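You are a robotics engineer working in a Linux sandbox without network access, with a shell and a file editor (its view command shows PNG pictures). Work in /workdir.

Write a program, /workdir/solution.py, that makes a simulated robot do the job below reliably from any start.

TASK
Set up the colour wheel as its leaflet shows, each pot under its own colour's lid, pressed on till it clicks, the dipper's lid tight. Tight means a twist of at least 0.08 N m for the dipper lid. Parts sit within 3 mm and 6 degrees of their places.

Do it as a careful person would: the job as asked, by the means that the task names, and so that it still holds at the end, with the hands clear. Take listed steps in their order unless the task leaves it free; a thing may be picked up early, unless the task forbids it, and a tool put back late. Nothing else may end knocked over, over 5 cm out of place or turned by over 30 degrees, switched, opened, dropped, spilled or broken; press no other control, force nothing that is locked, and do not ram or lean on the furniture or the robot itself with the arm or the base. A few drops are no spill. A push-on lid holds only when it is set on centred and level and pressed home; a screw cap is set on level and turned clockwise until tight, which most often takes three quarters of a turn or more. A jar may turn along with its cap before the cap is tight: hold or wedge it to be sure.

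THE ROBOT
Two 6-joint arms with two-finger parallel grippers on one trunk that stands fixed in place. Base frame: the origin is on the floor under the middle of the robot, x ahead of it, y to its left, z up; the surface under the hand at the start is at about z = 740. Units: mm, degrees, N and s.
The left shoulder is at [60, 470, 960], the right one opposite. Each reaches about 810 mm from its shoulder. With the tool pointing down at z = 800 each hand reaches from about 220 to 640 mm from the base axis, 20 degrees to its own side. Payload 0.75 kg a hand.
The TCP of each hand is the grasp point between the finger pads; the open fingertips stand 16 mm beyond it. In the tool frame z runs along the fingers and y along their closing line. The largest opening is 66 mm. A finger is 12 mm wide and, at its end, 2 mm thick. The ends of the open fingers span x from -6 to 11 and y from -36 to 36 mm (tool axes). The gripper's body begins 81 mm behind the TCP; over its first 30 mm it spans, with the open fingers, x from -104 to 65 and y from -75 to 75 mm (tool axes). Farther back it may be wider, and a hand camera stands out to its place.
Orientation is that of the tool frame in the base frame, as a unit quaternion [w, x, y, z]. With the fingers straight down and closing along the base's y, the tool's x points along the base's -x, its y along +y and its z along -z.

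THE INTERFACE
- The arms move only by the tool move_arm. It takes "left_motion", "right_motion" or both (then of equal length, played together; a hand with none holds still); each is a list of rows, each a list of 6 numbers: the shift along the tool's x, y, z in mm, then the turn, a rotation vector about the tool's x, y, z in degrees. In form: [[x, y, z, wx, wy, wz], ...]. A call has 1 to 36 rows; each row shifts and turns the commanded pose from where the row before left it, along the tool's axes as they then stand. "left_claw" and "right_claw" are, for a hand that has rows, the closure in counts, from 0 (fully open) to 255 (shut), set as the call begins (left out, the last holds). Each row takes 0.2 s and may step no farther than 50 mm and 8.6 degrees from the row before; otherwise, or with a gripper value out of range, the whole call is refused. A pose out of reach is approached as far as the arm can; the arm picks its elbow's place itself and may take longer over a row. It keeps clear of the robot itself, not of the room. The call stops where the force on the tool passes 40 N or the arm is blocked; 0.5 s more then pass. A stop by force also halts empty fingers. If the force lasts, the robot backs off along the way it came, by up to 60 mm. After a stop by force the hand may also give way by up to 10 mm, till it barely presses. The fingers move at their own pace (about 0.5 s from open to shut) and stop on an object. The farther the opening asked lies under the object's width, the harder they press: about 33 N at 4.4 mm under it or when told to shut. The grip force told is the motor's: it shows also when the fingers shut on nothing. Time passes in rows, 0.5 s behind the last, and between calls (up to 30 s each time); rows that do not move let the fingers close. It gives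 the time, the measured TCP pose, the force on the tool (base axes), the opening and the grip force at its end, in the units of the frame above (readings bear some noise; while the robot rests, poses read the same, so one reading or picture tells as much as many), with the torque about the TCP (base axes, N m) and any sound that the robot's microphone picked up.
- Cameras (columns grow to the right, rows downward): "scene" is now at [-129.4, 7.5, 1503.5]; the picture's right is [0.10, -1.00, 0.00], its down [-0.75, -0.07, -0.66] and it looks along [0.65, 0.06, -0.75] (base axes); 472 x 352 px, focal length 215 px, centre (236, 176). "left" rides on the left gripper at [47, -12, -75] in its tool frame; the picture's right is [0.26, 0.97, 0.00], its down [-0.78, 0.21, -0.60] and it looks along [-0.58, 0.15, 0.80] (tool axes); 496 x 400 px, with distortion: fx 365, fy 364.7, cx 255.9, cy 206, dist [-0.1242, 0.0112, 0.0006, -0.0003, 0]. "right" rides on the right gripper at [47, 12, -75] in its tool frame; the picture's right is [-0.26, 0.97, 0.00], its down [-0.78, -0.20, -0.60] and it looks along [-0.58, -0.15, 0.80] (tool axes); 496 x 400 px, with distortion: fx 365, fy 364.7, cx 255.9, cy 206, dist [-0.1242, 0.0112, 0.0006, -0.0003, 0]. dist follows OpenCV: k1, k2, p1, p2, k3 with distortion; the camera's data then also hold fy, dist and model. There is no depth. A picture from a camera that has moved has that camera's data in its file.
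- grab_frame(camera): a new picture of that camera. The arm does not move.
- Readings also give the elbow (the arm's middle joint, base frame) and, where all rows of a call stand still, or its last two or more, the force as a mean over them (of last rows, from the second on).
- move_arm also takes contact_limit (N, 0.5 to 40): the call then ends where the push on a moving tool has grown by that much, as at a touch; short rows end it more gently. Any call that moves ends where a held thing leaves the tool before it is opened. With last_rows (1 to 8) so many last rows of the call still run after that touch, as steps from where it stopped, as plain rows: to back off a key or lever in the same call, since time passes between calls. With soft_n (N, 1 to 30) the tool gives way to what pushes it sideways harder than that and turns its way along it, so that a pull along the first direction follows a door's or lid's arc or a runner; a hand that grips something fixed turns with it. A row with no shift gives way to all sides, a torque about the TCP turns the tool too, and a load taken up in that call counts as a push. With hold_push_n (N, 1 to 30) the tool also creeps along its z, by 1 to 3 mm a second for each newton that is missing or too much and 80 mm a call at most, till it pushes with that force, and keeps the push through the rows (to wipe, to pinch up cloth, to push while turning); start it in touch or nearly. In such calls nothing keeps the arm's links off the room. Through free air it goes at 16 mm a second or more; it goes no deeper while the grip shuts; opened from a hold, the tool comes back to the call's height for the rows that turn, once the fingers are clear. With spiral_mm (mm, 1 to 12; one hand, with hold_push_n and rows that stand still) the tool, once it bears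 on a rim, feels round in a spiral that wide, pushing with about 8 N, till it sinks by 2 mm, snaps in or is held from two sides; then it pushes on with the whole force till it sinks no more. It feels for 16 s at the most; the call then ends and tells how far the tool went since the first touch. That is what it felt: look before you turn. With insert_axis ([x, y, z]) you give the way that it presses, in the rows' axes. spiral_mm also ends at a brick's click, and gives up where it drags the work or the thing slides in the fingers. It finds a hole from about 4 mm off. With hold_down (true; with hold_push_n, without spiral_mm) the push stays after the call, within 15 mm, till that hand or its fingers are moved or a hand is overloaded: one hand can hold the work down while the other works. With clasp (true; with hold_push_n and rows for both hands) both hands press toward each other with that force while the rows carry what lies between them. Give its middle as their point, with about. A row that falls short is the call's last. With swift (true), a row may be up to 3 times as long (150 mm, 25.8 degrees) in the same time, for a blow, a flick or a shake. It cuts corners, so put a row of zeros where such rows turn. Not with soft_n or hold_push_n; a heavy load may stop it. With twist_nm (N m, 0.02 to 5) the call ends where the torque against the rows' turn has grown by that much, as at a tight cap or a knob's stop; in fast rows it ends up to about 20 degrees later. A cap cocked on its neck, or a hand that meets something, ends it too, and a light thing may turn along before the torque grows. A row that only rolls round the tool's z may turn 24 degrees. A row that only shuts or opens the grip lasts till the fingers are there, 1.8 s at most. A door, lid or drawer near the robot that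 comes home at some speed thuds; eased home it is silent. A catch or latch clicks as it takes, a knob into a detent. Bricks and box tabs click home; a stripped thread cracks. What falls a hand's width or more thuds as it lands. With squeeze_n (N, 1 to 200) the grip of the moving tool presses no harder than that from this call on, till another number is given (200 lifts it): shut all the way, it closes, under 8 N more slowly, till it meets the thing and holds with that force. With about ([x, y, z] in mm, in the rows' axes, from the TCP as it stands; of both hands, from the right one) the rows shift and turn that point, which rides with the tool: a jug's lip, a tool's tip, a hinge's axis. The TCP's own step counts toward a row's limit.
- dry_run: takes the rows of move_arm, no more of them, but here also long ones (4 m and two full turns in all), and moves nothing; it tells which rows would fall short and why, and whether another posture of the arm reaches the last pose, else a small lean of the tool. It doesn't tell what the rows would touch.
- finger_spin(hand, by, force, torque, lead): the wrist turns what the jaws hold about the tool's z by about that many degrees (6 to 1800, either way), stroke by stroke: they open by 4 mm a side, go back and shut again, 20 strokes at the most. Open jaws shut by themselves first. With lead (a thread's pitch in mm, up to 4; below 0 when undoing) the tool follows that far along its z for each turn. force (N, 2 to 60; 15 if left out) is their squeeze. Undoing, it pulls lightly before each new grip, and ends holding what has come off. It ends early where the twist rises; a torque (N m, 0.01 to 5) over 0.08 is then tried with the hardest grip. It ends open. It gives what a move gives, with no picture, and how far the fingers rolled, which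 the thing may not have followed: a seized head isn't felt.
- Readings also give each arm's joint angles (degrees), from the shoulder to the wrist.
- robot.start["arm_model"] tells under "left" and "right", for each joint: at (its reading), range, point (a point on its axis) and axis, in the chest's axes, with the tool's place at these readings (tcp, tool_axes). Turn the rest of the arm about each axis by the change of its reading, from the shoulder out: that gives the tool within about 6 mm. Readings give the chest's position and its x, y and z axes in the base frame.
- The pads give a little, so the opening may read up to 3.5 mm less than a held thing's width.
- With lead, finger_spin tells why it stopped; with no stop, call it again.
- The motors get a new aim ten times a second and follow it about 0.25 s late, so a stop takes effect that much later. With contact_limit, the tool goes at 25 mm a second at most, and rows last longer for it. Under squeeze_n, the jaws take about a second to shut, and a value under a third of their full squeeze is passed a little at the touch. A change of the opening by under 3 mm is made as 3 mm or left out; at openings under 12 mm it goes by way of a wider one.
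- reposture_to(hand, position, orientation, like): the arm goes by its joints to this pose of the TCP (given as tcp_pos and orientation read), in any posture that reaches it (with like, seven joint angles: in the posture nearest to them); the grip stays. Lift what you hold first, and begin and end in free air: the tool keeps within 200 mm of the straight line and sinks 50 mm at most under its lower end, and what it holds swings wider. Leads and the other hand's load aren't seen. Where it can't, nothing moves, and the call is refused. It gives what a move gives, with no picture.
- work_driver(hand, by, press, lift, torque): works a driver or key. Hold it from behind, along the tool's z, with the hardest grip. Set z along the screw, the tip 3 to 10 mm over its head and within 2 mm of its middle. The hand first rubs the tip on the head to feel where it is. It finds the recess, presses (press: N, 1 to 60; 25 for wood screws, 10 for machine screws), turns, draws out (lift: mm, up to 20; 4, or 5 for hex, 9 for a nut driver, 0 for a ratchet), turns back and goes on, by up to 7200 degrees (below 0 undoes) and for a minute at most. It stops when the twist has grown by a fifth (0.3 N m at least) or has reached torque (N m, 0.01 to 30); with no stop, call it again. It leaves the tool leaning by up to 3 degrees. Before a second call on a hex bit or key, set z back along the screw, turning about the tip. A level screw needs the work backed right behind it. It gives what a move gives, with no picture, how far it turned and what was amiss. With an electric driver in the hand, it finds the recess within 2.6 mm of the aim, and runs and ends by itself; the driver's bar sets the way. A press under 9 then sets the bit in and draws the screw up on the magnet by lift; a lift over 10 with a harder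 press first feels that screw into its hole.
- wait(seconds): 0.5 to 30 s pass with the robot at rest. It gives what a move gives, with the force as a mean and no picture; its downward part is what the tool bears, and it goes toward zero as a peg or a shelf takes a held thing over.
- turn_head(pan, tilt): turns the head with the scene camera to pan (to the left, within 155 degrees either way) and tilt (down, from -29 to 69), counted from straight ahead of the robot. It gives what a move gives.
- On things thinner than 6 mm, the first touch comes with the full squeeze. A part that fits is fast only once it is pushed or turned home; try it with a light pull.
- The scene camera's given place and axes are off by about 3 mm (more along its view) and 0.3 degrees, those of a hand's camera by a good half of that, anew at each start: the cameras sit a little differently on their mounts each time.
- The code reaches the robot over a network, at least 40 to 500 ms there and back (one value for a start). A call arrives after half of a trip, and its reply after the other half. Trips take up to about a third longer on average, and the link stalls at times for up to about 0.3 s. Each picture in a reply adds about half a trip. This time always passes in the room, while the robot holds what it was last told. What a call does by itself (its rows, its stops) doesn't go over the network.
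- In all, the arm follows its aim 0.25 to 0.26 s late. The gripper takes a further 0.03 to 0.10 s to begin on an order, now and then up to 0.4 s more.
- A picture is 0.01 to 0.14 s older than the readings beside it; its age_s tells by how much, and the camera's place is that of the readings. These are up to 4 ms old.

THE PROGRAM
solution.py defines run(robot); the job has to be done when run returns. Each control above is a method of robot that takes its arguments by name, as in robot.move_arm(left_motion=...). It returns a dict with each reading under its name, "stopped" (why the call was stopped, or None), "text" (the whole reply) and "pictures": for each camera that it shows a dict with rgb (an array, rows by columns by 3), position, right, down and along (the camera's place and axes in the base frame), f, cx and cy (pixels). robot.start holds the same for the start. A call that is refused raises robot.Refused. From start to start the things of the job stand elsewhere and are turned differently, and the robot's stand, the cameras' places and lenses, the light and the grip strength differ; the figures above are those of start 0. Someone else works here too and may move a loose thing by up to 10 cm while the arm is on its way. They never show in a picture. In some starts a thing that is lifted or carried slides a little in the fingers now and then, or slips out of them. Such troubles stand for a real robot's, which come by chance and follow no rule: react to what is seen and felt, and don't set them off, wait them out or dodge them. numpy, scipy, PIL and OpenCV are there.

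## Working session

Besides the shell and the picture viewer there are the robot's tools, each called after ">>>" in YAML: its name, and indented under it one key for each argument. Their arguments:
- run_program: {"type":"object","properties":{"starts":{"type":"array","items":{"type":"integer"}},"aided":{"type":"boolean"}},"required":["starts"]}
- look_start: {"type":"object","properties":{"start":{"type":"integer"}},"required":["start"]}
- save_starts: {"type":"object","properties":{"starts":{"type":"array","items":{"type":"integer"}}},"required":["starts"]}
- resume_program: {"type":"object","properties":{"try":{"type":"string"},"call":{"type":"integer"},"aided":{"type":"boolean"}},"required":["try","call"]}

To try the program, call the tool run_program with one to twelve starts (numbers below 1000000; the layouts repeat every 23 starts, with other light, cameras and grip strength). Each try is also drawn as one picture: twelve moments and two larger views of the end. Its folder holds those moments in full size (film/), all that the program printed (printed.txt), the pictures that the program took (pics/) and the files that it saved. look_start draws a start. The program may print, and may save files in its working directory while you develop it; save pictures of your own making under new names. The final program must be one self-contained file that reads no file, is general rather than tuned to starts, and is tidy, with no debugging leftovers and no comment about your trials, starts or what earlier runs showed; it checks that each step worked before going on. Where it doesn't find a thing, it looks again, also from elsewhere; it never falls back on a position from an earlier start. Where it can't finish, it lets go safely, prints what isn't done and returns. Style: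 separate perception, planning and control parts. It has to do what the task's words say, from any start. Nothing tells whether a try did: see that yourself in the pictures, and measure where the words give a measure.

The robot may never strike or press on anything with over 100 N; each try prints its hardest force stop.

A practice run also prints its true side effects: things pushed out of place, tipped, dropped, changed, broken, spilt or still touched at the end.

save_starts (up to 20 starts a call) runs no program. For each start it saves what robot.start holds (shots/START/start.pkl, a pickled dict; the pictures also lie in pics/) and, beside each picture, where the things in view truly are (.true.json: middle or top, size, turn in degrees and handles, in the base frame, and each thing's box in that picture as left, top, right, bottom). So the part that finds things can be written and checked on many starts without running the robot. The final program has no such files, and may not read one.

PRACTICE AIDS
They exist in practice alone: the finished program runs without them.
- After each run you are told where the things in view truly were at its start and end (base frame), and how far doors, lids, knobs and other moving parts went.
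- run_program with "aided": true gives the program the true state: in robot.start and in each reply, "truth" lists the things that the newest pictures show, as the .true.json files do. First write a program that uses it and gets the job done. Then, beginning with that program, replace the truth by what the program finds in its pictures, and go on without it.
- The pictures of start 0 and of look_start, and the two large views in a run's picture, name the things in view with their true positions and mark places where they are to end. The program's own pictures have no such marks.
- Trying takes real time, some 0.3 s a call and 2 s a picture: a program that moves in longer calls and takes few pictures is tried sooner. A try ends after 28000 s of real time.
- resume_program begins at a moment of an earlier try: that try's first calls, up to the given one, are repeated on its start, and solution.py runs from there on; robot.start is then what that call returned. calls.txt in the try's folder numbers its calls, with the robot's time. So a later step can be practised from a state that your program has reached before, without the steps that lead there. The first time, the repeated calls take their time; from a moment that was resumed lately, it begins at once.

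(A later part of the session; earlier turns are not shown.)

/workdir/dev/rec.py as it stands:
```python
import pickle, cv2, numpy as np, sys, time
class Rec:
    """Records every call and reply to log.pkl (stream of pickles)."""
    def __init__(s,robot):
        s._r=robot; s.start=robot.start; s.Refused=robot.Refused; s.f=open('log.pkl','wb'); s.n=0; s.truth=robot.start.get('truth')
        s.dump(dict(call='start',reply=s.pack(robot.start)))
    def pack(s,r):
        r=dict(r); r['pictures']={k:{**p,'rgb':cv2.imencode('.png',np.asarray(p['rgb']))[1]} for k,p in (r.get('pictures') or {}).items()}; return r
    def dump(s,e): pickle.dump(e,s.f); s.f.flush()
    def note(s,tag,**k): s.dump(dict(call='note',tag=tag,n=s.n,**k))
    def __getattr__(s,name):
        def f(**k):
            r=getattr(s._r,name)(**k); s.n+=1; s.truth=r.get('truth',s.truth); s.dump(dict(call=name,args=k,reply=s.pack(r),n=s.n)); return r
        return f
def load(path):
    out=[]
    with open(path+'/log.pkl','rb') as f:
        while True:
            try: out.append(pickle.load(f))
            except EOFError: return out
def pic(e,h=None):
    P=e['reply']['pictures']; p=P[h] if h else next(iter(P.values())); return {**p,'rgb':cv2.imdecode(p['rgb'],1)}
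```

```bash
cd /workdir && cat src/e_arm.py src/f_job.py
```

```text
# ======================================================================================
# Control: one arm
# ======================================================================================

SAG = rad([0.0, 0.5, 0.0, 0.0, 0.0, 0.0])
SPARE = rad([5.0, 0.7, 5.0, 5.0, 5.0, 5.0])
STIFFNESS = 1000 * np.array([60.0, 240.0, 250.0, 25.0, 110.0, 10.0])
MOST_ERROR = np.r_[[4.0] * 3, [rad(0.8)] * 3]


def read_pose(reply, hand):
    w, x, y, z = reply[hand + "_orientation"]
    return frame(Rotation.from_quat([x, y, z, w]).as_matrix(), reply[hand + "_tcp_pos"])


def claw_for(opening):
    return int(np.clip(round(np.interp(opening, (0, 14, 56.2, FULL_OPENING), (255, 200, 40, 0))), 0, 255))


class Slipped(Exception):
    """The load has left the fingers."""


class Arm:
    """Moves an arm to true poses.  Its joints stick and lag, so the aim of each is led past
    its goal by an amount that is learnt on the way."""

    def __init__(self, robot, hand):
        self.robot, self.hand = robot, hand
        self.side = 1 if hand == "left" else -1
        self._read_model(robot.start)
        self.chain = self.read_chain
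        picture = robot.start["pictures"][hand]
        self.mount = inverse(read_pose(robot.start, hand)) @ camera_pose(picture)
        self.heard = ""
        self.load, self.held = None, np.eye(4)  # the part in the hand, and its pose in the tool's frame
        self._take(robot.start)
        self.command = self.read_chain.pose(self.angles)
        self.bias = np.zeros(6)
        self.play = rad([0.28, 0.75, 0.35, 0.15, 0.2, 0.28])

    def _read_model(self, start):
        model = start["arm_model"][self.hand]
        chest = frame(np.array(start.get("chest axes", np.eye(3)), float).T, start.get("chest position", (0, 0, 960)))
        self.joints = [j for j, (low, high) in enumerate(model["range"]) if high > low]
        points = apply(chest, model["point"])[self.joints]
        tool = chest @ frame(nearest_rotation(np.array(model["tool_axes"]).T), model["tcp"])
        corners = np.array([points[1], points[2], points[4], tool[:3, 3]])
        self.read_chain = Chain(points[1], np.linalg.norm(np.diff(corners, axis=0), axis=1))
        angles = self.read_chain.solve(tool)
        axes = np.array(model["axis"])[self.joints] @ chest[:3, :3].T
        self.senses = np.sign((self.read_chain.links(angles)[0] * axes).sum(1))
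        self.origins = angles - self.senses * rad(model["at"])[self.joints]
        self.limits = np.sort(self.origins[:, None] + self.senses[:, None] * rad(model["range"])[self.joints], 1)

    def _take(self, reply):
        """Takes over a reply's readings; the tool's pose refines the coarse joint angles."""
        self.reply = reply
        self.heard += str(reply.get("heard", ""))
        self.opening = reply[self.hand + "_gripper_width"]
        angles = self.origins + self.senses * rad(reply[self.hand + "_joint angles"])[self.joints]
        weights = np.r_[[1 / 0.12] * 3, [1 / rad(0.05)] * 3]
        slopes = self.read_chain.jacobian(angles) * weights[:, None]
        error = step_between(self.read_chain.pose(angles), read_pose(reply, self.hand)) * weights
        self.angles = angles + np.linalg.solve(slopes.T @ slopes + np.eye(6) / rad(0.04) ** 2, slopes.T @ error)

    @property
    def pose(self):
        return self.chain.pose(self.angles)

    def reaches(self, pose, bend=rad(16)):
        """Whether the arm reaches a pose with its elbow and wrist bent and no joint at its end."""
        angles = self.chain.solve(pose)
        return bool(angles[2] > bend and angles[4] > rad(9) and abs(angles[3]) < rad(130)
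                    and (angles > self.limits[:, 0] + SPARE).all() and (angles < self.limits[:, 1] - SPARE).all())

    def load_shape(self):
        """A list of the load's points in the tool's frame; empty without a load."""
        return [apply(self.held, part_shape(self.load.kind))] if self.load else []

    def picture(self):
        return self.robot.grab_frame(camera=self.hand)["pictures"][self.hand]

    def view(self, picture=None):
        """A new view from the hand's camera, with the fingers marked as covering it."""
        view = View(picture or self.picture(), self.pose @ self.mount)
        view.hide_fingers(self.pose, self.opening)
        return view

    def send(self, commands, rest=0, opening=None, **options):
        """Plays a list of commanded poses, one row each, then rests for some rows.  False if
        the arm was stopped or fell short."""
        poses = [self.command]
        for goal in commands:
            start, step = poses[-1], step_between(poses[-1], goal)
            count = int(max(np.linalg.norm(step[:3]) / 48, np.linalg.norm(step[3:]) / rad(8.3))) + 1
            poses += [nudged(start, step * (k + 1) / count) for k in range(count)]
        poses += [poses[-1]] * rest
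        if opening is not None:
            options[self.hand + "_claw"] = claw_for(opening)
        for first in range(0, len(poses) - 1, 36):
            part = poses[first:first + 37]
            steps = [inverse(a) @ b for a, b in zip(part, part[1:])]
            rows = [np.r_[s[:3, 3], np.degrees(turn_of(s[:3, :3]))].round(4).tolist() for s in steps]
            self._take(self.robot.move_arm(**{self.hand + "_motion": rows}, **options))
            halted = self.reply["stopped"] or "out of reach" in self.reply["text"]
            self.command = self.read_chain.pose(self.angles) if halted else part[-1]
            if self.load and self.opening < self.load.kind.width - 4:
                raise Slipped()
            if halted:
                return False
        return True

    def command_for(self, angles, way):
        """The command that brings the joints to these angles, each coming that way (-1, 0, 1)."""
        return nudged(self.read_chain.pose(angles + way * self.play - SAG), self.bias)

    def levers(self, angles, point):
        """How a point of the tool moves with each joint."""
        slopes = self.chain.jacobian(angles)
        return slopes[:3] + np.cross(slopes[3:].T, self.chain.pose(angles)[:3, :3] @ point).T

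    def pushing(self, angles, point, force, way=np.zeros(6)):
        """The command with which a point of the tool, held up at these angles, pushes down with
        a force.  The shoulder is on its way down; the other joints come the given way."""
        give = self.levers(angles, point).T @ (-force * UP) / STIFFNESS
        return self.command_for(angles + give, np.where(np.arange(6) == 1, 1.0, way))

    def grip(self, opening, squeeze=200.0):
        self.send([], rest=4, opening=opening, squeeze_n=squeeze)

    def relax(self):
        """Takes the push off whatever the hand bears on."""
        self.send([self.command_for(self.angles, 0.0)])

    def lead(self, path):
        """Commands that draw the sticking joints along a list of joint angles, and the way in
        which each joint goes last."""
        commands, at, way = [], self.angles, np.zeros(6)
        for angles in path:
            moves = np.abs(angles - at) > rad(0.03)
            way = np.where(moves, np.sign(angles - at), way)
            at = np.where(moves, angles, at)
            commands.append(self.command_for(at, way))
        return commands, way

    def trace(self, goals, speed):
        """Joint angles, a row apart, along straight lines through the goals at `speed` mm/s."""
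        path, start = [], self.pose
        for goal in goals:
            step = step_between(start, goal)
            length = max(np.linalg.norm(step[:3]), 250 * np.linalg.norm(step[3:]))
            count = int(length / (0.2 * speed)) + 1
            shares = np.arange(1, count + 1) / count
            if goal is goals[-1] and length / count > 5:
                shares = np.r_[shares[:-1], 1 - np.array([0.45, 0.15, 0.0]) / count]
            path += [self.chain.solve(nudged(start, step * share)) for share in shares]
            start = goal
        return path

    def follow(self, path, learn=True, **options):
        commands, way = self.lead(path)
        done = self.send(commands, **options)
        if done and learn:
            error = step_between(self.pose, self.chain.pose(path[-1]))
            self.bias = self.bias + 0.3 * np.clip(error, -MOST_ERROR, MOST_ERROR)
            levers = self.chain.jacobian(self.angles)[:3, :2]
            self.play[:2] += 0.15 * way[:2] * np.clip(error[:3] @ levers / (levers ** 2).sum(0), -0.006, 0.006)
        return done

    def move(self, *goals, speed=150.0, **options):
        """Moves through the goals in free air."""
        return self.follow(self.trace(goals, speed), **options)

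    def settle(self, goal, point=np.zeros(3), level=0.7, height=1.5, tries=6, learn=True):
        """Homes in on a goal till a point of the tool is within the bounds.  Gives what is left."""
        for attempt in range(tries + 1):
            error = apply(goal, point) - apply(self.pose, point)
            if attempt == tries or (np.hypot(*error[:2]) < level and abs(error[2]) < height):
                return error
            levers = self.levers(self.angles, point)
            joints = [0, 1, 4]
            change = np.zeros(6)
            change[joints] = np.linalg.solve(levers[:, joints], error)
            if np.abs(step_between(self.chain.pose(self.angles + change), goal)[3:]).max() < rad(1.0):
                self.follow([self.angles + change], learn)
            else:
                self.move(goal, speed=40.0, learn=learn)


# ======================================================================================
# The job: finding its bearings
# ======================================================================================

# Views of the wheel for calibration: distance, and the tool's yaw, pitch and roll in degrees.
CALIBRATION_VIEWS = ((300, 0, -10, 0), (240, 35, 5, 0), (330, 30, 0, 35), (220, 0, 12, -30), (250, -35, 5, 0),
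                     (330, -30, 0, -35), (210, 0, 12, 30), (250, 0, 22, 0), (185, 0, 5, 0))
HEAD_POSES = ((0, 50), (0, 38), (25, 50), (-25, 50), (0, 62))


class Stuck(Exception):
    """The job can't go on."""


class Scout:
    """Moves the hands' cameras over the table and keeps the table's model up to date."""

    def __init__(self, robot):
        self.robot = robot
        self.arms = [Arm(robot, hand) for hand in HANDS]
        self.out = set(self.arms)
        self.table = None

    def travel(self, arm, goal, opening=FULL_OPENING):
        """Takes the tool up, across and down to the goal.  False if the arm was stopped."""
        for other in self.out - {arm}:
            self.park(other)
        self.out.add(arm)
        up, *across = crossing(arm, goal)
        return ((up[2, 3] < arm.pose[2, 3] + 3 or arm.move(up, speed=110.0))
                and arm.move(*across, speed=170.0 if arm.load else 220.0, opening=None if arm.load else opening)
                and (across[-1][2, 3] < goal[2, 3] + 1 or arm.move(goal, speed=110.0)))

    def park(self, arm):
        up, *across = crossing(arm, parking(arm))
        arm.move(up, speed=110.0)
        arm.move(*across, speed=220.0, opening=FULL_OPENING)
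        self.out.discard(arm)

    def find_table(self):
        """Finds the wheel and the mat with the head's camera."""
        for arm in self.arms:
            self.park(arm)
        for pan, tilt in HEAD_POSES:
            self.robot.turn_head(pan=pan, tilt=tilt)
            picture = self.robot.grab_frame(camera="scene")["pictures"]["scene"]
            view = View(picture, camera_pose(picture))
            wheel, contrast = search_wheel(view, frame(np.eye(3), [520.0, 0.0, WHEEL_Z]), 330)
            if contrast > 0.45:
                self.table = Table(search_mat(view, wheel[:3, 3]), wheel)
                return
        raise Stuck("the colour wheel was not found")

    def calibrate(self, arm):
        """Fits the arm's errors to views of the wheel, starting afresh if the wheel is moved.
        Gives what the fit was made from."""
        table, model = self.table, None
        for distance, *turns in CALIBRATION_VIEWS * 4:
            goal = viewpoint(arm, table, table.wheel[:3, 3], distance, *rad(turns))
            if goal is None or not self.travel(arm, goal):
                continue
            picture = arm.picture()
            if model is None:
                start = self.robot.start
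                arm.mount = locate_camera([(start["pictures"][arm.hand], start[arm.hand + "_gripper_width"]),
                                           (picture, arm.opening)], arm.mount)
                model = ArmModel(arm.read_chain, arm.mount, [])
            view = arm.view(picture)
            seen = sight_bare_wheel(view, table.wheel, oriented=bool(model.sightings))
            if seen is None:
                continue
            if np.linalg.norm(seen[:3, 3] - table.wheel[:3, 3]) > 35:
                model.sightings.clear()
            model.sightings.append((arm.angles, inverse(view.pose) @ seen))
            [truth], wheel, misfit = fit_arms([model], levelled(seen, WHEEL_Z))
            if misfit > 1.5:
                del model.sightings[:-1]
                table.wheel = levelled(seen, WHEEL_Z)
                continue
            (arm.chain, arm.mount), table.wheel = truth, wheel
            if len(model.sightings) == len(CALIBRATION_VIEWS):
                return model
        raise Stuck(f"the {arm.hand} hand's camera gave no steady view of the wheel")

    def calibrate_both(self):
        """Calibrates each arm, makes sure that both saw the wheel in one place, and fits them together."""
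        models, wheels = {}, {}
        for arm in self.arms:
            models[arm], wheels[arm] = self.calibrate(arm), self.table.wheel
        for arm in self.arms * 3:
            moved = inverse(wheels[arm]) @ self.find_wheel(arm)
            if np.linalg.norm(moved[:3, 3]) < 3:
                break
            wheels[arm] = self.table.wheel
            models[arm].sightings[:] = [(angles, seen @ moved) for angles, seen in models[arm].sightings]
        truths, self.table.wheel, _ = fit_arms(list(models.values()), levelled(self.table.wheel, WHEEL_Z))
        for arm, truth in zip(models, truths):
            arm.chain, arm.mount = truth

    def find_wheel(self, arm):
        """Looks for the wheel from above, and all round its last place if it isn't there."""
        table = self.table
        for offset in ((0, 0), (0, 90), (0, -90), (90, 0), (-90, 0)):
            goal = viewpoint(arm, table, table.wheel[:3, 3] + [*offset, 0], 300, pitch=rad(-15), high=0.1)
            if goal is not None and self.travel(arm, goal):
                view = arm.view()
                guess, _ = search_wheel(view, table.wheel, 140, table.empty_wells())
                if self.update_wheel(arm, view, guess, (10, 6, 3, 2), least=50):
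                    return table.wheel
        raise Stuck("the colour wheel was lost")

    def update_wheel(self, arm, view, guess, spans=(6, 3, 2), least=12):
        """Fits the wheel near a guess, leaving out what parts cover.  False if it isn't there."""
        table = self.table
        view = view.without([apply(guess @ seat, part_shape(part.kind)) for part, seat in table.seated.items()]
                            + [apply(pose, part_shape(part.kind)) for part, pose in table.loose.items()]
                            + [apply(arm.pose, points) for points in arm.load_shape()])
        outline = wheel_outline(table.empty_wells(), THE_DIPPER not in table.seated)
        fit = fit_outline([view], guess, outline, spans, doubt_of(6, 1.0, 0.3, 4), levelled(guess, WHEEL_Z))
        if fit.matched < least or fit.share < 0.55:
            return False
        table.wheel = fit.pose
        return True

    def look_down(self, point):
        """A view from high above a point, by the nearer hand that can give one; None if none can."""
        for arm in sorted(self.arms, key=lambda arm: -arm.side * point[1] - 40 * (arm in self.out)):
            goal = viewpoint(arm, self.table, point, 290, pitch=rad(-21), high=0.2)
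            if goal is not None and self.travel(arm, goal):
                return arm.view()
        return None

    def survey(self):
        """Looks over the whole table: first for the mat's edges, then for all parts."""
        table = self.table
        views = [view for view in map(self.look_down, survey_spots(table, 0)) if view]
        table.mat = fit_outline(views, table.mat, mat_outline(), (24, 12, 6, 3), doubt_of(8, 0.1, 0.02, 1.5), slack=1.5).pose
        table.loose = agree([sighting for view in views for sighting in sight_parts(view, table)])
        missing = [part for part in STEPS if part not in table.loose]
        if missing:
            self.search(missing, survey_spots(table, 1) + survey_spots(table, 2))

    def search(self, wanted, spots):
        """Looks at one spot after another till the wanted parts are found, and takes note of others
        that have moved.  Gives the last view."""
        table, sightings = self.table, []
        known = {part: pose for part, pose in table.loose.items() if part not in wanted}
        for view in filter(None, map(self.look_down, spots)):
            sightings += [sighting for sighting in sight_parts(view, table) if not mistaken(sighting, known)]
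            found = agree(sightings)
            table.loose.update({part: pose for part, pose in found.items() if part not in table.loose
                                or np.linalg.norm(pose[:3, 3] - table.loose[part][:3, 3]) > 10})
            for part in wanted:
                if part in table.loose and (pose := recognise(view, part, table.loose[part])) is not None:
                    table.loose[part] = found[part] = pose
            if all(part in found for part in wanted):
                return view
        raise Stuck(", ".join(f"the {part}" for part in wanted if part not in found) + " could not be found")

    def look_round(self, point):
        """Close views of a point from three sides."""
        arm, views = max(self.arms, key=lambda arm: arm.side * point[1]), []
        for yaw in rad([-40, 0, 40]):
            goal = viewpoint(arm, self.table, point, 185, yaw, rad(-10), high=0.0)
            if goal is not None and self.travel(arm, goal):
                views.append(arm.view())
        return views

    def locate(self, part):
        """Makes sure where a loose part is, looking ever farther round its last place.  On the wheel
        it may rest at any height, so there it is seen from several sides.  False if it stays unsure."""
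        table, place = self.table, self.table.loose[part][:3, 3]
        spots = sorted((spot for sweep in range(3) for spot in survey_spots(table, sweep)),
                       key=lambda spot: np.linalg.norm(spot - place))
        view = self.search([part], [place, *(place + ring(70.0, 4)[0]), *spots])
        pose = table.loose[part]
        if table.off_wheel(pose[:3, 3]) > part.kind.radius and part is not THE_DIPPER:
            return True
        views = self.look_round(pose[:3, 3] - part.kind.height / 1.5 * UP)
        if table.off_wheel(pose[:3, 3]) <= part.kind.radius:
            if (pose := triangulate([view, *views], part, pose)) is None:
                return False
            table.loose[part] = pose
        return part is not THE_DIPPER or self.locate_foot(views)

    def locate_foot(self, views):
        """Finds out how the dipper's six-sided foot is turned.  False if the views don't agree."""
        sights = [(view, seen) for view in views
                  if (seen := recognise(view, THE_DIPPER, self.table.loose[THE_DIPPER])) is not None]
        if len(sights) < 2 or np.ptp([seen[:3, 3] for _, seen in sights], axis=0).max() > 5:
            return False
        pose = sights[-1][1]
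        self.table.loose[THE_DIPPER] = frame(turn_onto(UP, pose[:3, 2]) @ turn_z(orient_dipper(sights)), pose[:3, 3])
        return True
```

```bash
cd /workdir && cat src/c_parts.py; cat dev/hook.py dev/resume.py dev/build.sh
```

```text
# ======================================================================================
# Perception: the parts
# ======================================================================================

HUES = np.array([53.0, 22.0, 1.0, 329.0, 270.0, 229.0, 183.0, 104.0])
SWINGS = rad([5, -5, 10, -10, 16, -16, 23, -23, 31, -31])

Sighting = namedtuple("Sighting", "part eye pose quality")


def facing(view, pose):
    """The camera as seen from a part: its direction across the part's axis, and the sine of its
    height above the part's top."""
    toward = unit(apply(inverse(pose), view.eye))
    return unit(toward * [1, 1, 0]), toward[2]


def pot_outline(view, pose):
    """The paint's edge in the top, which blur draws in from afar; for a pot that lies, also the
    edges round its side."""
    near, rise = facing(view, pose)
    outline = Outline()
    if rise > 0.3:
        outline.add_circle(0.0, POT.face - 0.0025 * max(0.0, np.linalg.norm(pose[:3, 3] - view.eye) - 140), 48, WHITER)
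    if tilt_of(pose) > rad(45) or rise <= 0.3:
        side = np.cross(UP, near)
        angles = rad(np.linspace(-60, 60, 16))[:, None]
        arc = near * np.cos(angles) + side * np.sin(angles)
        outline.add(NECK_RADIUS * arc - NECK_HEIGHT * UP, np.cross(UP, arc), UP, WHITER)
        if rise < 0.6:
            outline.add(PAINT_RADIUS * arc - PAINT_DEPTH * UP, np.cross(UP, arc), -UP, WHITER)
            for out in (side, -side):
                outline.add(PAINT_RADIUS * out + near - np.linspace(9, 29, 14)[:, None] * UP, UP, out, WHITER)
    return outline


def lid_outline(view, pose):
    return Outline().add_circle(0.0, LID.face, 48, WHITER)


def dipper_outline(view, pose):
    """The edges of the rim and, from close by, of the shoulder under it."""
    near, _ = facing(view, pose)
    close = np.linalg.norm(pose[:3, 3] - view.eye) < 110
    return (Outline().add_circle(0.0, RIM_RADII[0], 60, ANY)
            .add_circle(0.0, RIM_RADII[1], 60, ANY, lambda outward: (outward @ near < 0.0) | close)
            .add_circle(-SHOULDER_DEPTH * UP, DIPPER.width / 2, 60, ANY, lambda outward: (outward @ near > 0.4) & close))


def cap_outline(view, pose):
    near, _ = facing(view, pose)
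    return (Outline().add_circle(0.0, CAP.radius, 60, BRIGHTER, lambda outward: outward @ near < 0.1)
            .add_circle((0.5 - CAP.height) * UP, CAP.radius, 60, BRIGHTER, lambda outward: outward @ near > 0.3))


OUTLINES = {POT: pot_outline, LID: lid_outline, DIPPER: dipper_outline, CAP: cap_outline}


def fit_part(view, kind, guess, reach, doubt=None):
    """Fits a part that is within `reach` mm of a guessed pose; without a doubt, a resting one."""
    scale = view.focal[0] / np.linalg.norm(guess[:3, 3] - view.eye)
    spans = [round(reach * scale / 1.7 ** k) for k in range(6) if reach * scale / 1.7 ** k > 3] + [3, 2]
    slack = scale * (1.0 if kind is POT and tilt_of(guess) > rad(45) else 0.35)
    doubt = resting_doubt(guess) if doubt is None else doubt
    return fit_outline([view], guess, OUTLINES[kind], spans, doubt, slack=max(1.0, slack))


def resting_doubt(pose):
    """How far from a guess a part may be that lies, leans or stands."""
    if tilt_of(pose) > rad(60):
        return doubt_of(5, 0.5, 0.5, 15)
    return doubt_of(5, 3, 6, 0.01) if tilt_of(pose) > rad(4) else doubt_of(5, 0.5, 0.3, 0.01)


def ways_to_rest(view, table, kind, pixel):
    """The poses in which a part's top could show round a pixel: upright or, for a lid, leaning
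    down from an edge."""
    ways = []
    for level in (WHEEL_Z, MAT_Z, TABLE_Z):
        top = view.on_level(pixel, level + kind.height)
        if table.floor(top, 4.0) >= level >= table.floor(top, kind.radius - 10):
            ways.append(frame(np.eye(3), top))
    points, outward = ring(kind.radius + 4, 24)
    levels = table.floor(view.on_level(pixel, MAT_Z + kind.height / 2) + points)
    if kind.height < kind.radius and np.ptp(levels) > 0:
        downhill = unit((levels.mean() - levels) @ outward)
        ways.append(stance(view.on_level(pixel, levels.min() + kind.height + kind.radius / 2.3), UP + 0.6 * downhill))
    return ways


def colours_at(view, pose, points):
    """The picture's colours at those points of a part that are in view."""
    points = apply(pose, points)
    return view.sample(view.project(points))[view.shows(points)]


def hsv_of(colour):
    return cv2.cvtColor(np.float32([[colour]]), cv2.COLOR_RGB2HSV)[0, 0]


def colour_index(hue):
    return np.abs(wrap(np.asarray(hue)[..., None] - HUES, 360)).argmin(-1)


def paint_and_white(view, kind, pose):
    """Colours seen on a pot's or lid's paint, and on its white rim."""
    near, rise = facing(view, pose)
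    if rise > 0.5 or kind is LID:
        return colours_at(view, pose, ring(8.0, 16)[0]), colours_at(view, pose, ring(1.09 * kind.face, 24)[0])
    arc = np.array([turn_z(angle) @ near for angle in rad(np.arange(-40, 41, 10))])
    return (colours_at(view, pose, PAINT_RADIUS * arc - 18 * UP), colours_at(view, pose, NECK_RADIUS * arc - 3 * UP))


def colour_of(view, kind, pose):
    """The colour of a pot or lid in that pose; None unless paint lies beside white there."""
    paint, white = paint_and_white(view, kind, pose)
    if min(len(paint), len(white)) < 4:
        return None
    paint, white = np.median(paint, 0), white[white.min(1).argsort()[-len(white) // 3]]
    (hue, saturation, _), tinge = hsv_of(paint), hsv_of(white)[1]
    if saturation > 0.14 and tinge < min(0.3, 0.6 * saturation) and white.min() > max(120, paint.min() + 30):
        return COLOURS[colour_index(hue)]
    return None


def kind_by_rim(view, pose, face):
    """Whether a coloured top of that radius has a lid's broad white rim or a pot's narrow one."""
    paint, *rim = (colours_at(view, pose, ring(share * face, 32)[0]).min(1) for share in (0.7, 1.06, 1.12, 1.18))
    white = np.percentile(np.concatenate(rim), 90)
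    return POT if white - np.percentile(rim[-1], 35) > 0.26 * (white - np.median(paint)) else LID


def patches(view, masks, areas, level):
    """Middles, in pixels, of the compact patches in some masks whose area in mm² is in a range."""
    found = []
    for mask in masks:
        _, _, stats, middles = cv2.connectedComponentsWithStats((mask & (view.open > 0)).astype(np.uint8), connectivity=4)
        compact = (stats[:, 4] > 80) & (stats[:, 4] > 0.45 * stats[:, 2] * stats[:, 3])
        for size, middle in zip(stats[1:, 4][compact[1:]], middles[1:][compact[1:]]):
            sight = view.on_level(middle, level) - view.eye
            area = size * (sight @ view.pose[:3, 2] / view.focal[0]) ** 2
            if areas[0] < area < areas[1] and all(np.linalg.norm(middle - other) > 4 for other in found):
                found.append(middle)
    return found


def standing_at(view, table, pixel, height):
    """The point on a pixel's line of sight that is that high above what lies under it."""
    for level in (WHEEL_Z, MAT_Z, TABLE_Z):
        point = view.on_level(pixel, level + height)
        if table.floor(point) >= level:
            return point


def sight_standing(view, table, pixel):
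    """Sightings of a pot or lid whose top shows round a pixel."""
    found = []
    for kind in (POT, LID):
        for guess in ways_to_rest(view, table, kind, pixel):
            fit = fit_part(view, kind, guess, 4.0)
            colour = colour_of(view, kind, fit.pose) if fit.in_view > 42 and fit.share > 0.65 else None
            if colour and kind_by_rim(view, fit.pose, kind.face) is kind:
                found.append(Sighting(Part(kind, colour), view.eye, fit.pose, fit.share))
    return found


def sight_lying(view, table, pixel):
    """Sightings of a lying pot whose side shows round a pixel."""
    middle = standing_at(view, table, pixel, POT.radius)
    axes = direction(rad(np.arange(0, 360, 5)))
    around = view.sample(view.project(middle + 8 * UP + np.arange(12.0, 22.0)[:, None, None] * axes))
    whiteness = (2 * around.min(2) - around.max(2)).max(0)
    axis = axes[gaussian_filter1d(whiteness, 4, mode="wrap").argmax()]
    fit = fit_part(view, POT, stance(middle + 22 * axis, axis), 5.0)
    colour = colour_of(view, POT, fit.pose) if fit.matched > 36 and fit.share > 0.65 else None
    return [Sighting(Part(POT, colour), view.eye, fit.pose, 0.6 * fit.share)] if colour else []


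def sight_painted(view, table):
    """The pots and lids in a view."""
    hue, saturation, value = cv2.split(cv2.cvtColor(cv2.GaussianBlur(view.image, (0, 0), 0.7), cv2.COLOR_RGB2HSV))
    index = np.where(value > 40, colour_index(np.arange(361))[hue.astype(int)], -1)
    masks = [(index == k) & (saturation > least) for least in (0.62, 0.48, 0.34, 0.22, 0.13) for k in range(len(HUES))]
    found = []
    for pixel in patches(view, masks, (200, 1300), WHEEL_Z):
        if table.holds(view.on_level(pixel, WHEEL_Z)):
            found += sight_standing(view, table, pixel) or sight_lying(view, table, pixel)
    return found


def sight_cap(view, table):
    """Sightings of the black lid."""
    value = cv2.GaussianBlur(view.image, (0, 0), 1.0).max(2)
    found = []
    for pixel in patches(view, [value < most for most in (60, 80, 100, 120)], (1100, 3000), MAT_Z):
        middle = standing_at(view, table, pixel, CAP.height / 2)
        if table.holds(middle):
            fit = fit_part(view, CAP, frame(np.eye(3), middle + CAP.height / 2 * UP), 6.0, doubt_of(5, 1, 5, 0.01))
            if fit.matched > 28 and fit.share > 0.6:
                found.append(Sighting(THE_CAP, view.eye, fit.pose, fit.matched / 56))
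    return found


def search_rim(view, centre, reach):
    """The likeliest place for the dipper's rim near a centre and on its level: a round edge about
    a bright, colourless inside.  Gives its score, about 0.7 at best, and the place."""
    plan = Overhead(view, centre, reach + 32, 0.6)
    radius = np.linalg.norm(plan.offsets(30), axis=2)
    brighter = plan.contrast(np.log(plan.colours.min(2) + 10), radius < 17, abs(radius - 25) < 4, 0.7)
    tinge = plan.mean(1 - plan.colours.min(2) / (plan.colours.max(2) + 1), radius < 10)[0]
    likely = np.clip(0.8 + 4 * brighter, 0, 1) * np.clip(2.8 - 10 * tinge, 0, 1)
    return plan.peak(plan.roundness(18.2, 20.6) * np.maximum(likely, 0.8 * (reach < 20)), reach)


def sight_dipper(view, table):
    score, middle = search_rim(view, view.on_level(view.centre, MAT_Z + DIPPER.height), 140)
    if score < 0.42 or not table.holds(middle):
        return []
    guess = frame(np.eye(3), standing_at(view, table, view.project(middle), DIPPER.height))
    return [Sighting(THE_DIPPER, view.eye, fit_part(view, DIPPER, guess, 1.0).pose, score)]


def sight_parts(view, table):
    """Sightings of the parts that aren't seated yet."""
    view = view.without([apply(table.wheel @ seat, part_shape(part.kind)) for part, seat in table.seated.items()])
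    found = sight_painted(view, table)
    found += [] if THE_CAP in table.seated else sight_cap(view, table)
    found += [] if THE_DIPPER in table.seated else sight_dipper(view, table)
    return [sighting for sighting in found if sighting.part not in table.seated]


def mistaken(sighting, poses):
    """Whether a sighting shows the top of another part, of the same colour, whose pose is known."""
    sight = unit(sighting.pose[:3, 3] - sighting.eye)
    return any(part != sighting.part and part.colour == sighting.part.colour
               and np.linalg.norm(np.cross(sight, pose[:3, 3] - sighting.eye)) < 10 for part, pose in poses.items())


def agree(sightings):
    """The pose of each part on which most sightings agree."""
    def support(one):
        return one.quality / 2 + sum(other.quality for other in sightings if other.part == one.part
                                     and np.linalg.norm(other.pose[:3, 3] - one.pose[:3, 3]) < 8
                                     and angle_between(other.pose[:3, 2], one.pose[:3, 2]) < rad(15))

    poses = {}
    for sighting in sorted(sightings, key=support, reverse=True):
        if sighting.part not in poses and not mistaken(sighting, poses):
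            poses[sighting.part] = sighting.pose
    return poses


def bears_colour(view, part, pose):
    """Whether a part's own colour shows where it would in that pose."""
    if not part.colour:
        return True
    paint = paint_and_white(view, part.kind, pose)[0]
    return len(paint) > 0 and abs(wrap(hsv_of(paint.mean(0))[0] - HUES[COLOURS.index(part.colour)], 360)) < 35


def best_fit(view, part, guesses, doubt):
    """The pose of a part that is close to the first guess or else to another; None if it isn't."""
    fits = []
    for guess in guesses:
        fits.append(fit_part(view, part.kind, guess, 2.0 if part.kind is DIPPER else 4.0, doubt))
        if fits[0].share > 0.8 or fits[-1].share > 0.9:
            break
    fit = max(fits, key=lambda fit: fit.matched * (1.08 if fit is fits[0] else 1.0))
    if angle_between(fit.pose[:3, 2], guesses[0][:3, 2]) > rad(4):
        fit = fit_part(view, part.kind, fit.pose, 1.0, doubt)
    return fit.pose if fit.matched >= 18 and fit.share > 0.55 and bears_colour(view, part, fit.pose) else None


def recognise(view, part, guess, doubt=None):
    """The pose of a part that is expected within about 8 mm of a guess; None if it isn't there."""
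    if part.kind is DIPPER:
        score, middle = search_rim(view, guess[:3, 3], 8)
        return fit_part(view, DIPPER, frame(guess[:3, :3], middle), 1.0, doubt).pose if score > 0.25 else None
    return best_fit(view, part, [guess, *(shifted(guess, offset) for offset in ring(6.0, 6)[0])], doubt)


def recognise_held(view, part, tool, guess):
    """The pose of a part between the fingers.  They centre it, but it may have slid along them or
    swung about the line between the pads.  None if it isn't seen."""
    pinch = apply(tool, TIP - [0.0, 0.0, part.kind.inset + 2])
    forward = np.cross(tool[:3, 1], UP)
    guesses = [shifted(guess, ahead * forward - slide * UP) for ahead in (0.0, 3.0, -3.0) for slide in (0.0, 3.0, 6.0, 9.0)]
    guesses += [frame(turn(swing * tool[:3, 1]), pinch) @ shifted(guess, -pinch) for swing in SWINGS]
    doubt = np.kron(np.eye(2), guess[:3, :3] @ turn_z(heading(guess[:3, :3].T @ tool[:3, 1])))
    return best_fit(view, part, guesses, doubt * np.r_[1.0, 3.0, 3.0, rad([1.0 if part.kind is DIPPER else 2.0, 0.8, 0.01])])


def triangulate(views, part, guess):
    """The pose of a part whose height and tilt aren't known, from a guess made in the first of
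    several views; None if they agree on none."""
    def fit_from(start, spans):
        return fit_outline(views, start, OUTLINES[part.kind], spans, doubt_of(4, 4, 10, 0.01), slack=1.0)

    sight = guess[:3, 3] - views[0].eye
    fits = [fit_from(shifted(guess, rise * sight / sight[2]), (9, 6, 4, 3, 2)) for rise in range(-16, 37, 4)]
    fit = fit_from(max(fits, key=lambda fit: fit.matched).pose, (4, 3, 2))
    shows = sum(bears_colour(view, part, fit.pose) for view in views)
    return fit.pose if fit.matched > 50 and fit.share > 0.55 and shows > 1 else None


def orient_dipper(sights):
    """The heading of a flat of the dipper's foot, from (view, pose)s of the standing dipper."""
    spins = rad(np.arange(0, 60, 0.5))
    normals = direction(spins[:, None] + np.arange(6) * np.pi / 3)[:, :, None]
    edges = HEX_APOTHEM * normals + np.linspace(-12, 12, 12)[:, None] * np.cross(UP, normals)
    scores = np.zeros(len(spins))
    for view, pose in sights:
        near = normals @ unit((view.eye - pose[:3, 3]) * [1, 1, 0]) > 0.1
        for height in HEX_HEIGHTS:
            points = pose[:3, 3] + edges + (height - DIPPER.height) * UP
            inside, outside = (view.sample(view.project(points + step * normals).reshape(len(spins), -1, 2)).mean(2)
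                               for step in (-0.7, 0.7))
            drop = np.tanh(5 * np.log((inside + 10) / (outside + 10))).reshape(points.shape[:3])
            scores += (drop * near * view.shows(points.reshape(len(spins), -1, 3)).reshape(drop.shape)).sum((1, 2))
    return spins[gaussian_filter1d(scores, 3, mode="wrap").argmax()]


import sys, time, pickle, functools, traceback
sys.path.insert(0, '/workdir/dev')
from rec import Rec
np.set_printoptions(precision=1, suppress=True, linewidth=200)
TAG = ['']
ROBOT = [None]
TRACE = open('trace.txt', 'w', buffering=1)
DEPTH = [0]
def log(*a): print('%4d' % ROBOT[0].n, ' ' * DEPTH[0], *a, file=TRACE)
_view = Arm.view
def _logged_view(self, picture=None):
    v = _view(self, picture)
    self.robot.note(TAG[0] or sys._getframe(1).f_code.co_name, hand=self.hand, camera=v.pose, tool=self.pose, opening=self.opening)
    return v
Arm.view = _logged_view

def part_named(name):
    if name == 'water dipper': return THE_DIPPER
    if name == 'dipper lid': return THE_CAP
    w = name.split()
    if name.endswith('paint pot'): return Part(POT, w[0])
    if name.endswith('pot lid'): return Part(LID, w[0])

def true_pose(e):
    p = part_named(e['name']); t = rad(e['tilt']); ax = np.array([-np.sin(t), 0, np.cos(t)])
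    c = np.array(e['centre'], float)
    if t < 0.05: return frame(turn_z(rad(e['yaw'])), [c[0], c[1], e['foot_top_z'][0] + p.kind.height])
    return stance(c + ax * p.kind.height / 2, ax)

def show(x):
    if isinstance(x, Arm): return x.hand[0].upper()
    if isinstance(x, Part): return str(x)
    if isinstance(x, Kind): return x.name
    if isinstance(x, Move): return 'Move(%.1f %s lean %s goal %s)' % (x.cost, show(x.arm), x.arm and round(np.degrees(np.arccos(-x.grasp[2, 2])) * np.sign(x.grasp[2, 0] * -1)), show(x.goal))
    if isinstance(x, np.ndarray) and x.shape == (4, 4): return '%s<%.1f@%.0f' % (x[:3, 3], np.degrees(tilt_of(x)), np.degrees(heading(x[:3, 2])))
    if isinstance(x, (float, np.floating)): return '%.2f' % x
    if isinstance(x, tuple): return '(' + ' '.join(show(y) for y in x) + ')'
    if isinstance(x, (View, Table, list, Scout)): return ''
    return str(x)

def truth_of(part):
    return [(e['centre'], e['tilt'], e['yaw']) for e in ROBOT[0].truth or [] if part_named(e['name']) == part]

def traced(f, enter=True):
    @functools.wraps(f)
    def g(*a, **k):
        head = f.__name__ + ' ' + ' '.join(filter(None, (show(x) for x in a)))
        if enter: log('>', head); DEPTH[0] += 1
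        try: r = f(*a, **k)
        finally: DEPTH[0] -= enter
        log('<', f.__name__ if enter else head, '=', show(r), *(truth_of(a[1]) if f.__name__ in ('recognise', 'triangulate') else ()))
        return r
    return g

for name in ('install', 'carry', 'make_room', 'seat', 'set_down', 'screw', 'press', 'survey', 'calibrate_both', 'drag_wheel', 'review', 'turn_over'):
    if hasattr(Job, name): setattr(Job, name, traced(getattr(Job, name)))
for name in ('pick', 'hover', 'lower', 'wiggle', 'inspect', 'stroke', 'find_wheel', 'locate', 'locate_foot', 'check_seat', 'let_go'):
    if hasattr(Job, name): setattr(Job, name, traced(getattr(Job, name), False))
recognise, orient_dipper, triangulate = traced(recognise, False), traced(orient_dipper, False), traced(triangulate, False)
Arm.settle = traced(Arm.settle, False)
_held = recognise_held
def recognise_held(view, part, tool, guess):
    r = _held(view, part, tool, guess); log('< recognise', part, show(guess), '=', show(r), *truth_of(part)); return r
_plan_move = plan_move
def plan_move(arms, table, part, direct=True):
    m = _plan_move(arms, table, part, direct); log('plan', str(part), show(table.loose[part]), show(m)); return m
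_take = Arm._take
def _logged_take(self, reply):
    _take(self, reply)
    if reply.get('stopped') or reply.get('heard'): log('!!', self.hand, reply.get('stopped'), reply.get('heard'), self.pose[:3, 3], reply[self.hand + '_force'], reply[self.hand + '_moment'], self.opening)
Arm._take = _logged_take
_slip = Slipped.__init__
def _logged_slip(self, *a):
    _slip(self, *a); log('SLIP')
Slipped.__init__ = _logged_slip
_update = Scout.update_wheel
def _logged_update(self, *a, **k):
    old = self.table.wheel; ok = _update(self, *a, **k)
    log('wheel', ok, step_between(old, self.table.wheel)[:3], '%.1f' % np.degrees(step_between(old, self.table.wheel)[5])); return ok
Scout.update_wheel = _logged_update

def snapshot(job):
    state = {k: v for k, v in job.__dict__.items() if k not in ('robot', 'arms', 'out', 'table')}
    arms = [{k: (v.__dict__ if isinstance(v, Chain) else v) for k, v in a.__dict__.items() if k not in ('robot', 'reply', 'load')} for a in job.arms]
    t = job.table
    return dict(arms=arms, out=[a.hand for a in job.out], done=[STEPS.index(p) for p in job.done], mat=t.mat, wheel=t.wheel,
                loose={STEPS.index(p): v for p, v in t.loose.items()}, seated={STEPS.index(p): v for p, v in t.seated.items()})
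_carry = Job.carry
def _saved_carry(self, part, *a, **k):
    self.robot.note('state', part=STEPS.index(part), state=snapshot(self)); return _carry(self, part, *a, **k)
Job.carry = _saved_carry

_run = run
def run(robot):
    ROBOT[0] = robot = Rec(robot)
    t0 = time.process_time()
    try: _run(robot)
    except Exception: log(traceback.format_exc()); print(traceback.format_exc()[-600:])
    print('calls', robot.n, 'cpu %.0f' % (time.process_time() - t0))

import sys
sys.path.insert(0, '/workdir/dev')
from rec import load, pic
def rebuild(robot, run, call):
    """The job as it was at a call of an earlier try (table as at the last snapshot before it)."""
    L = [e for e in load('/workdir/runs/' + run) if e.get('n', 0) <= call]
    st = dict(L[0]['reply']); st['pictures'] = {k: pic(L[0], k) for k in st['pictures']}
    class Proxy:
        start = st
        def __getattr__(s, name): return getattr(robot, name)
    job = Job(Proxy())
    S = [e for e in L if e['call'] == 'note' and e['tag'] == 'state'][-1]['state']
    for a, saved in zip(job.arms, S['arms']):
        for e in L:
            if e['call'] == 'move_arm' and a.hand + '_motion' in e['args']:
                for r in e['args'][a.hand + '_motion']: a.command = a.command @ frame(turn(rad(r[3:])), r[:3])
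                a._take(e['reply'])
                if e['reply']['stopped']: a.command = a.read_chain.pose(a.angles)
        c = saved['chain']; a.chain = Chain(c['shoulder'], c['lengths'], c['zeros'])
        a.mount, a.bias, a.play, a.heard = saved['mount'], saved['bias'], saved['play'], ''
    job.table = Table(S['mat'], S['wheel'])
    job.table.loose = {STEPS[k]: v for k, v in S['loose'].items()}
    job.table.seated = {STEPS[k]: v for k, v in S['seated'].items()}
    job.done = [STEPS[k] for k in S['done']]
    job.out = {a for a in job.arms if np.linalg.norm(a.pose[:3, 3] - parking(a)[:3, 3]) > 40}
    return job
#!/bin/bash
# build.sh [experiment.py ...]: joins the parts into dev/lib.py, and makes solution.py from it
cd /workdir; cat src/*.py > dev/lib.py
cp dev/lib.py solution.py
for f in "$@"; do cat dev/$f >> solution.py; done
python3 -m py_compile solution.py
```

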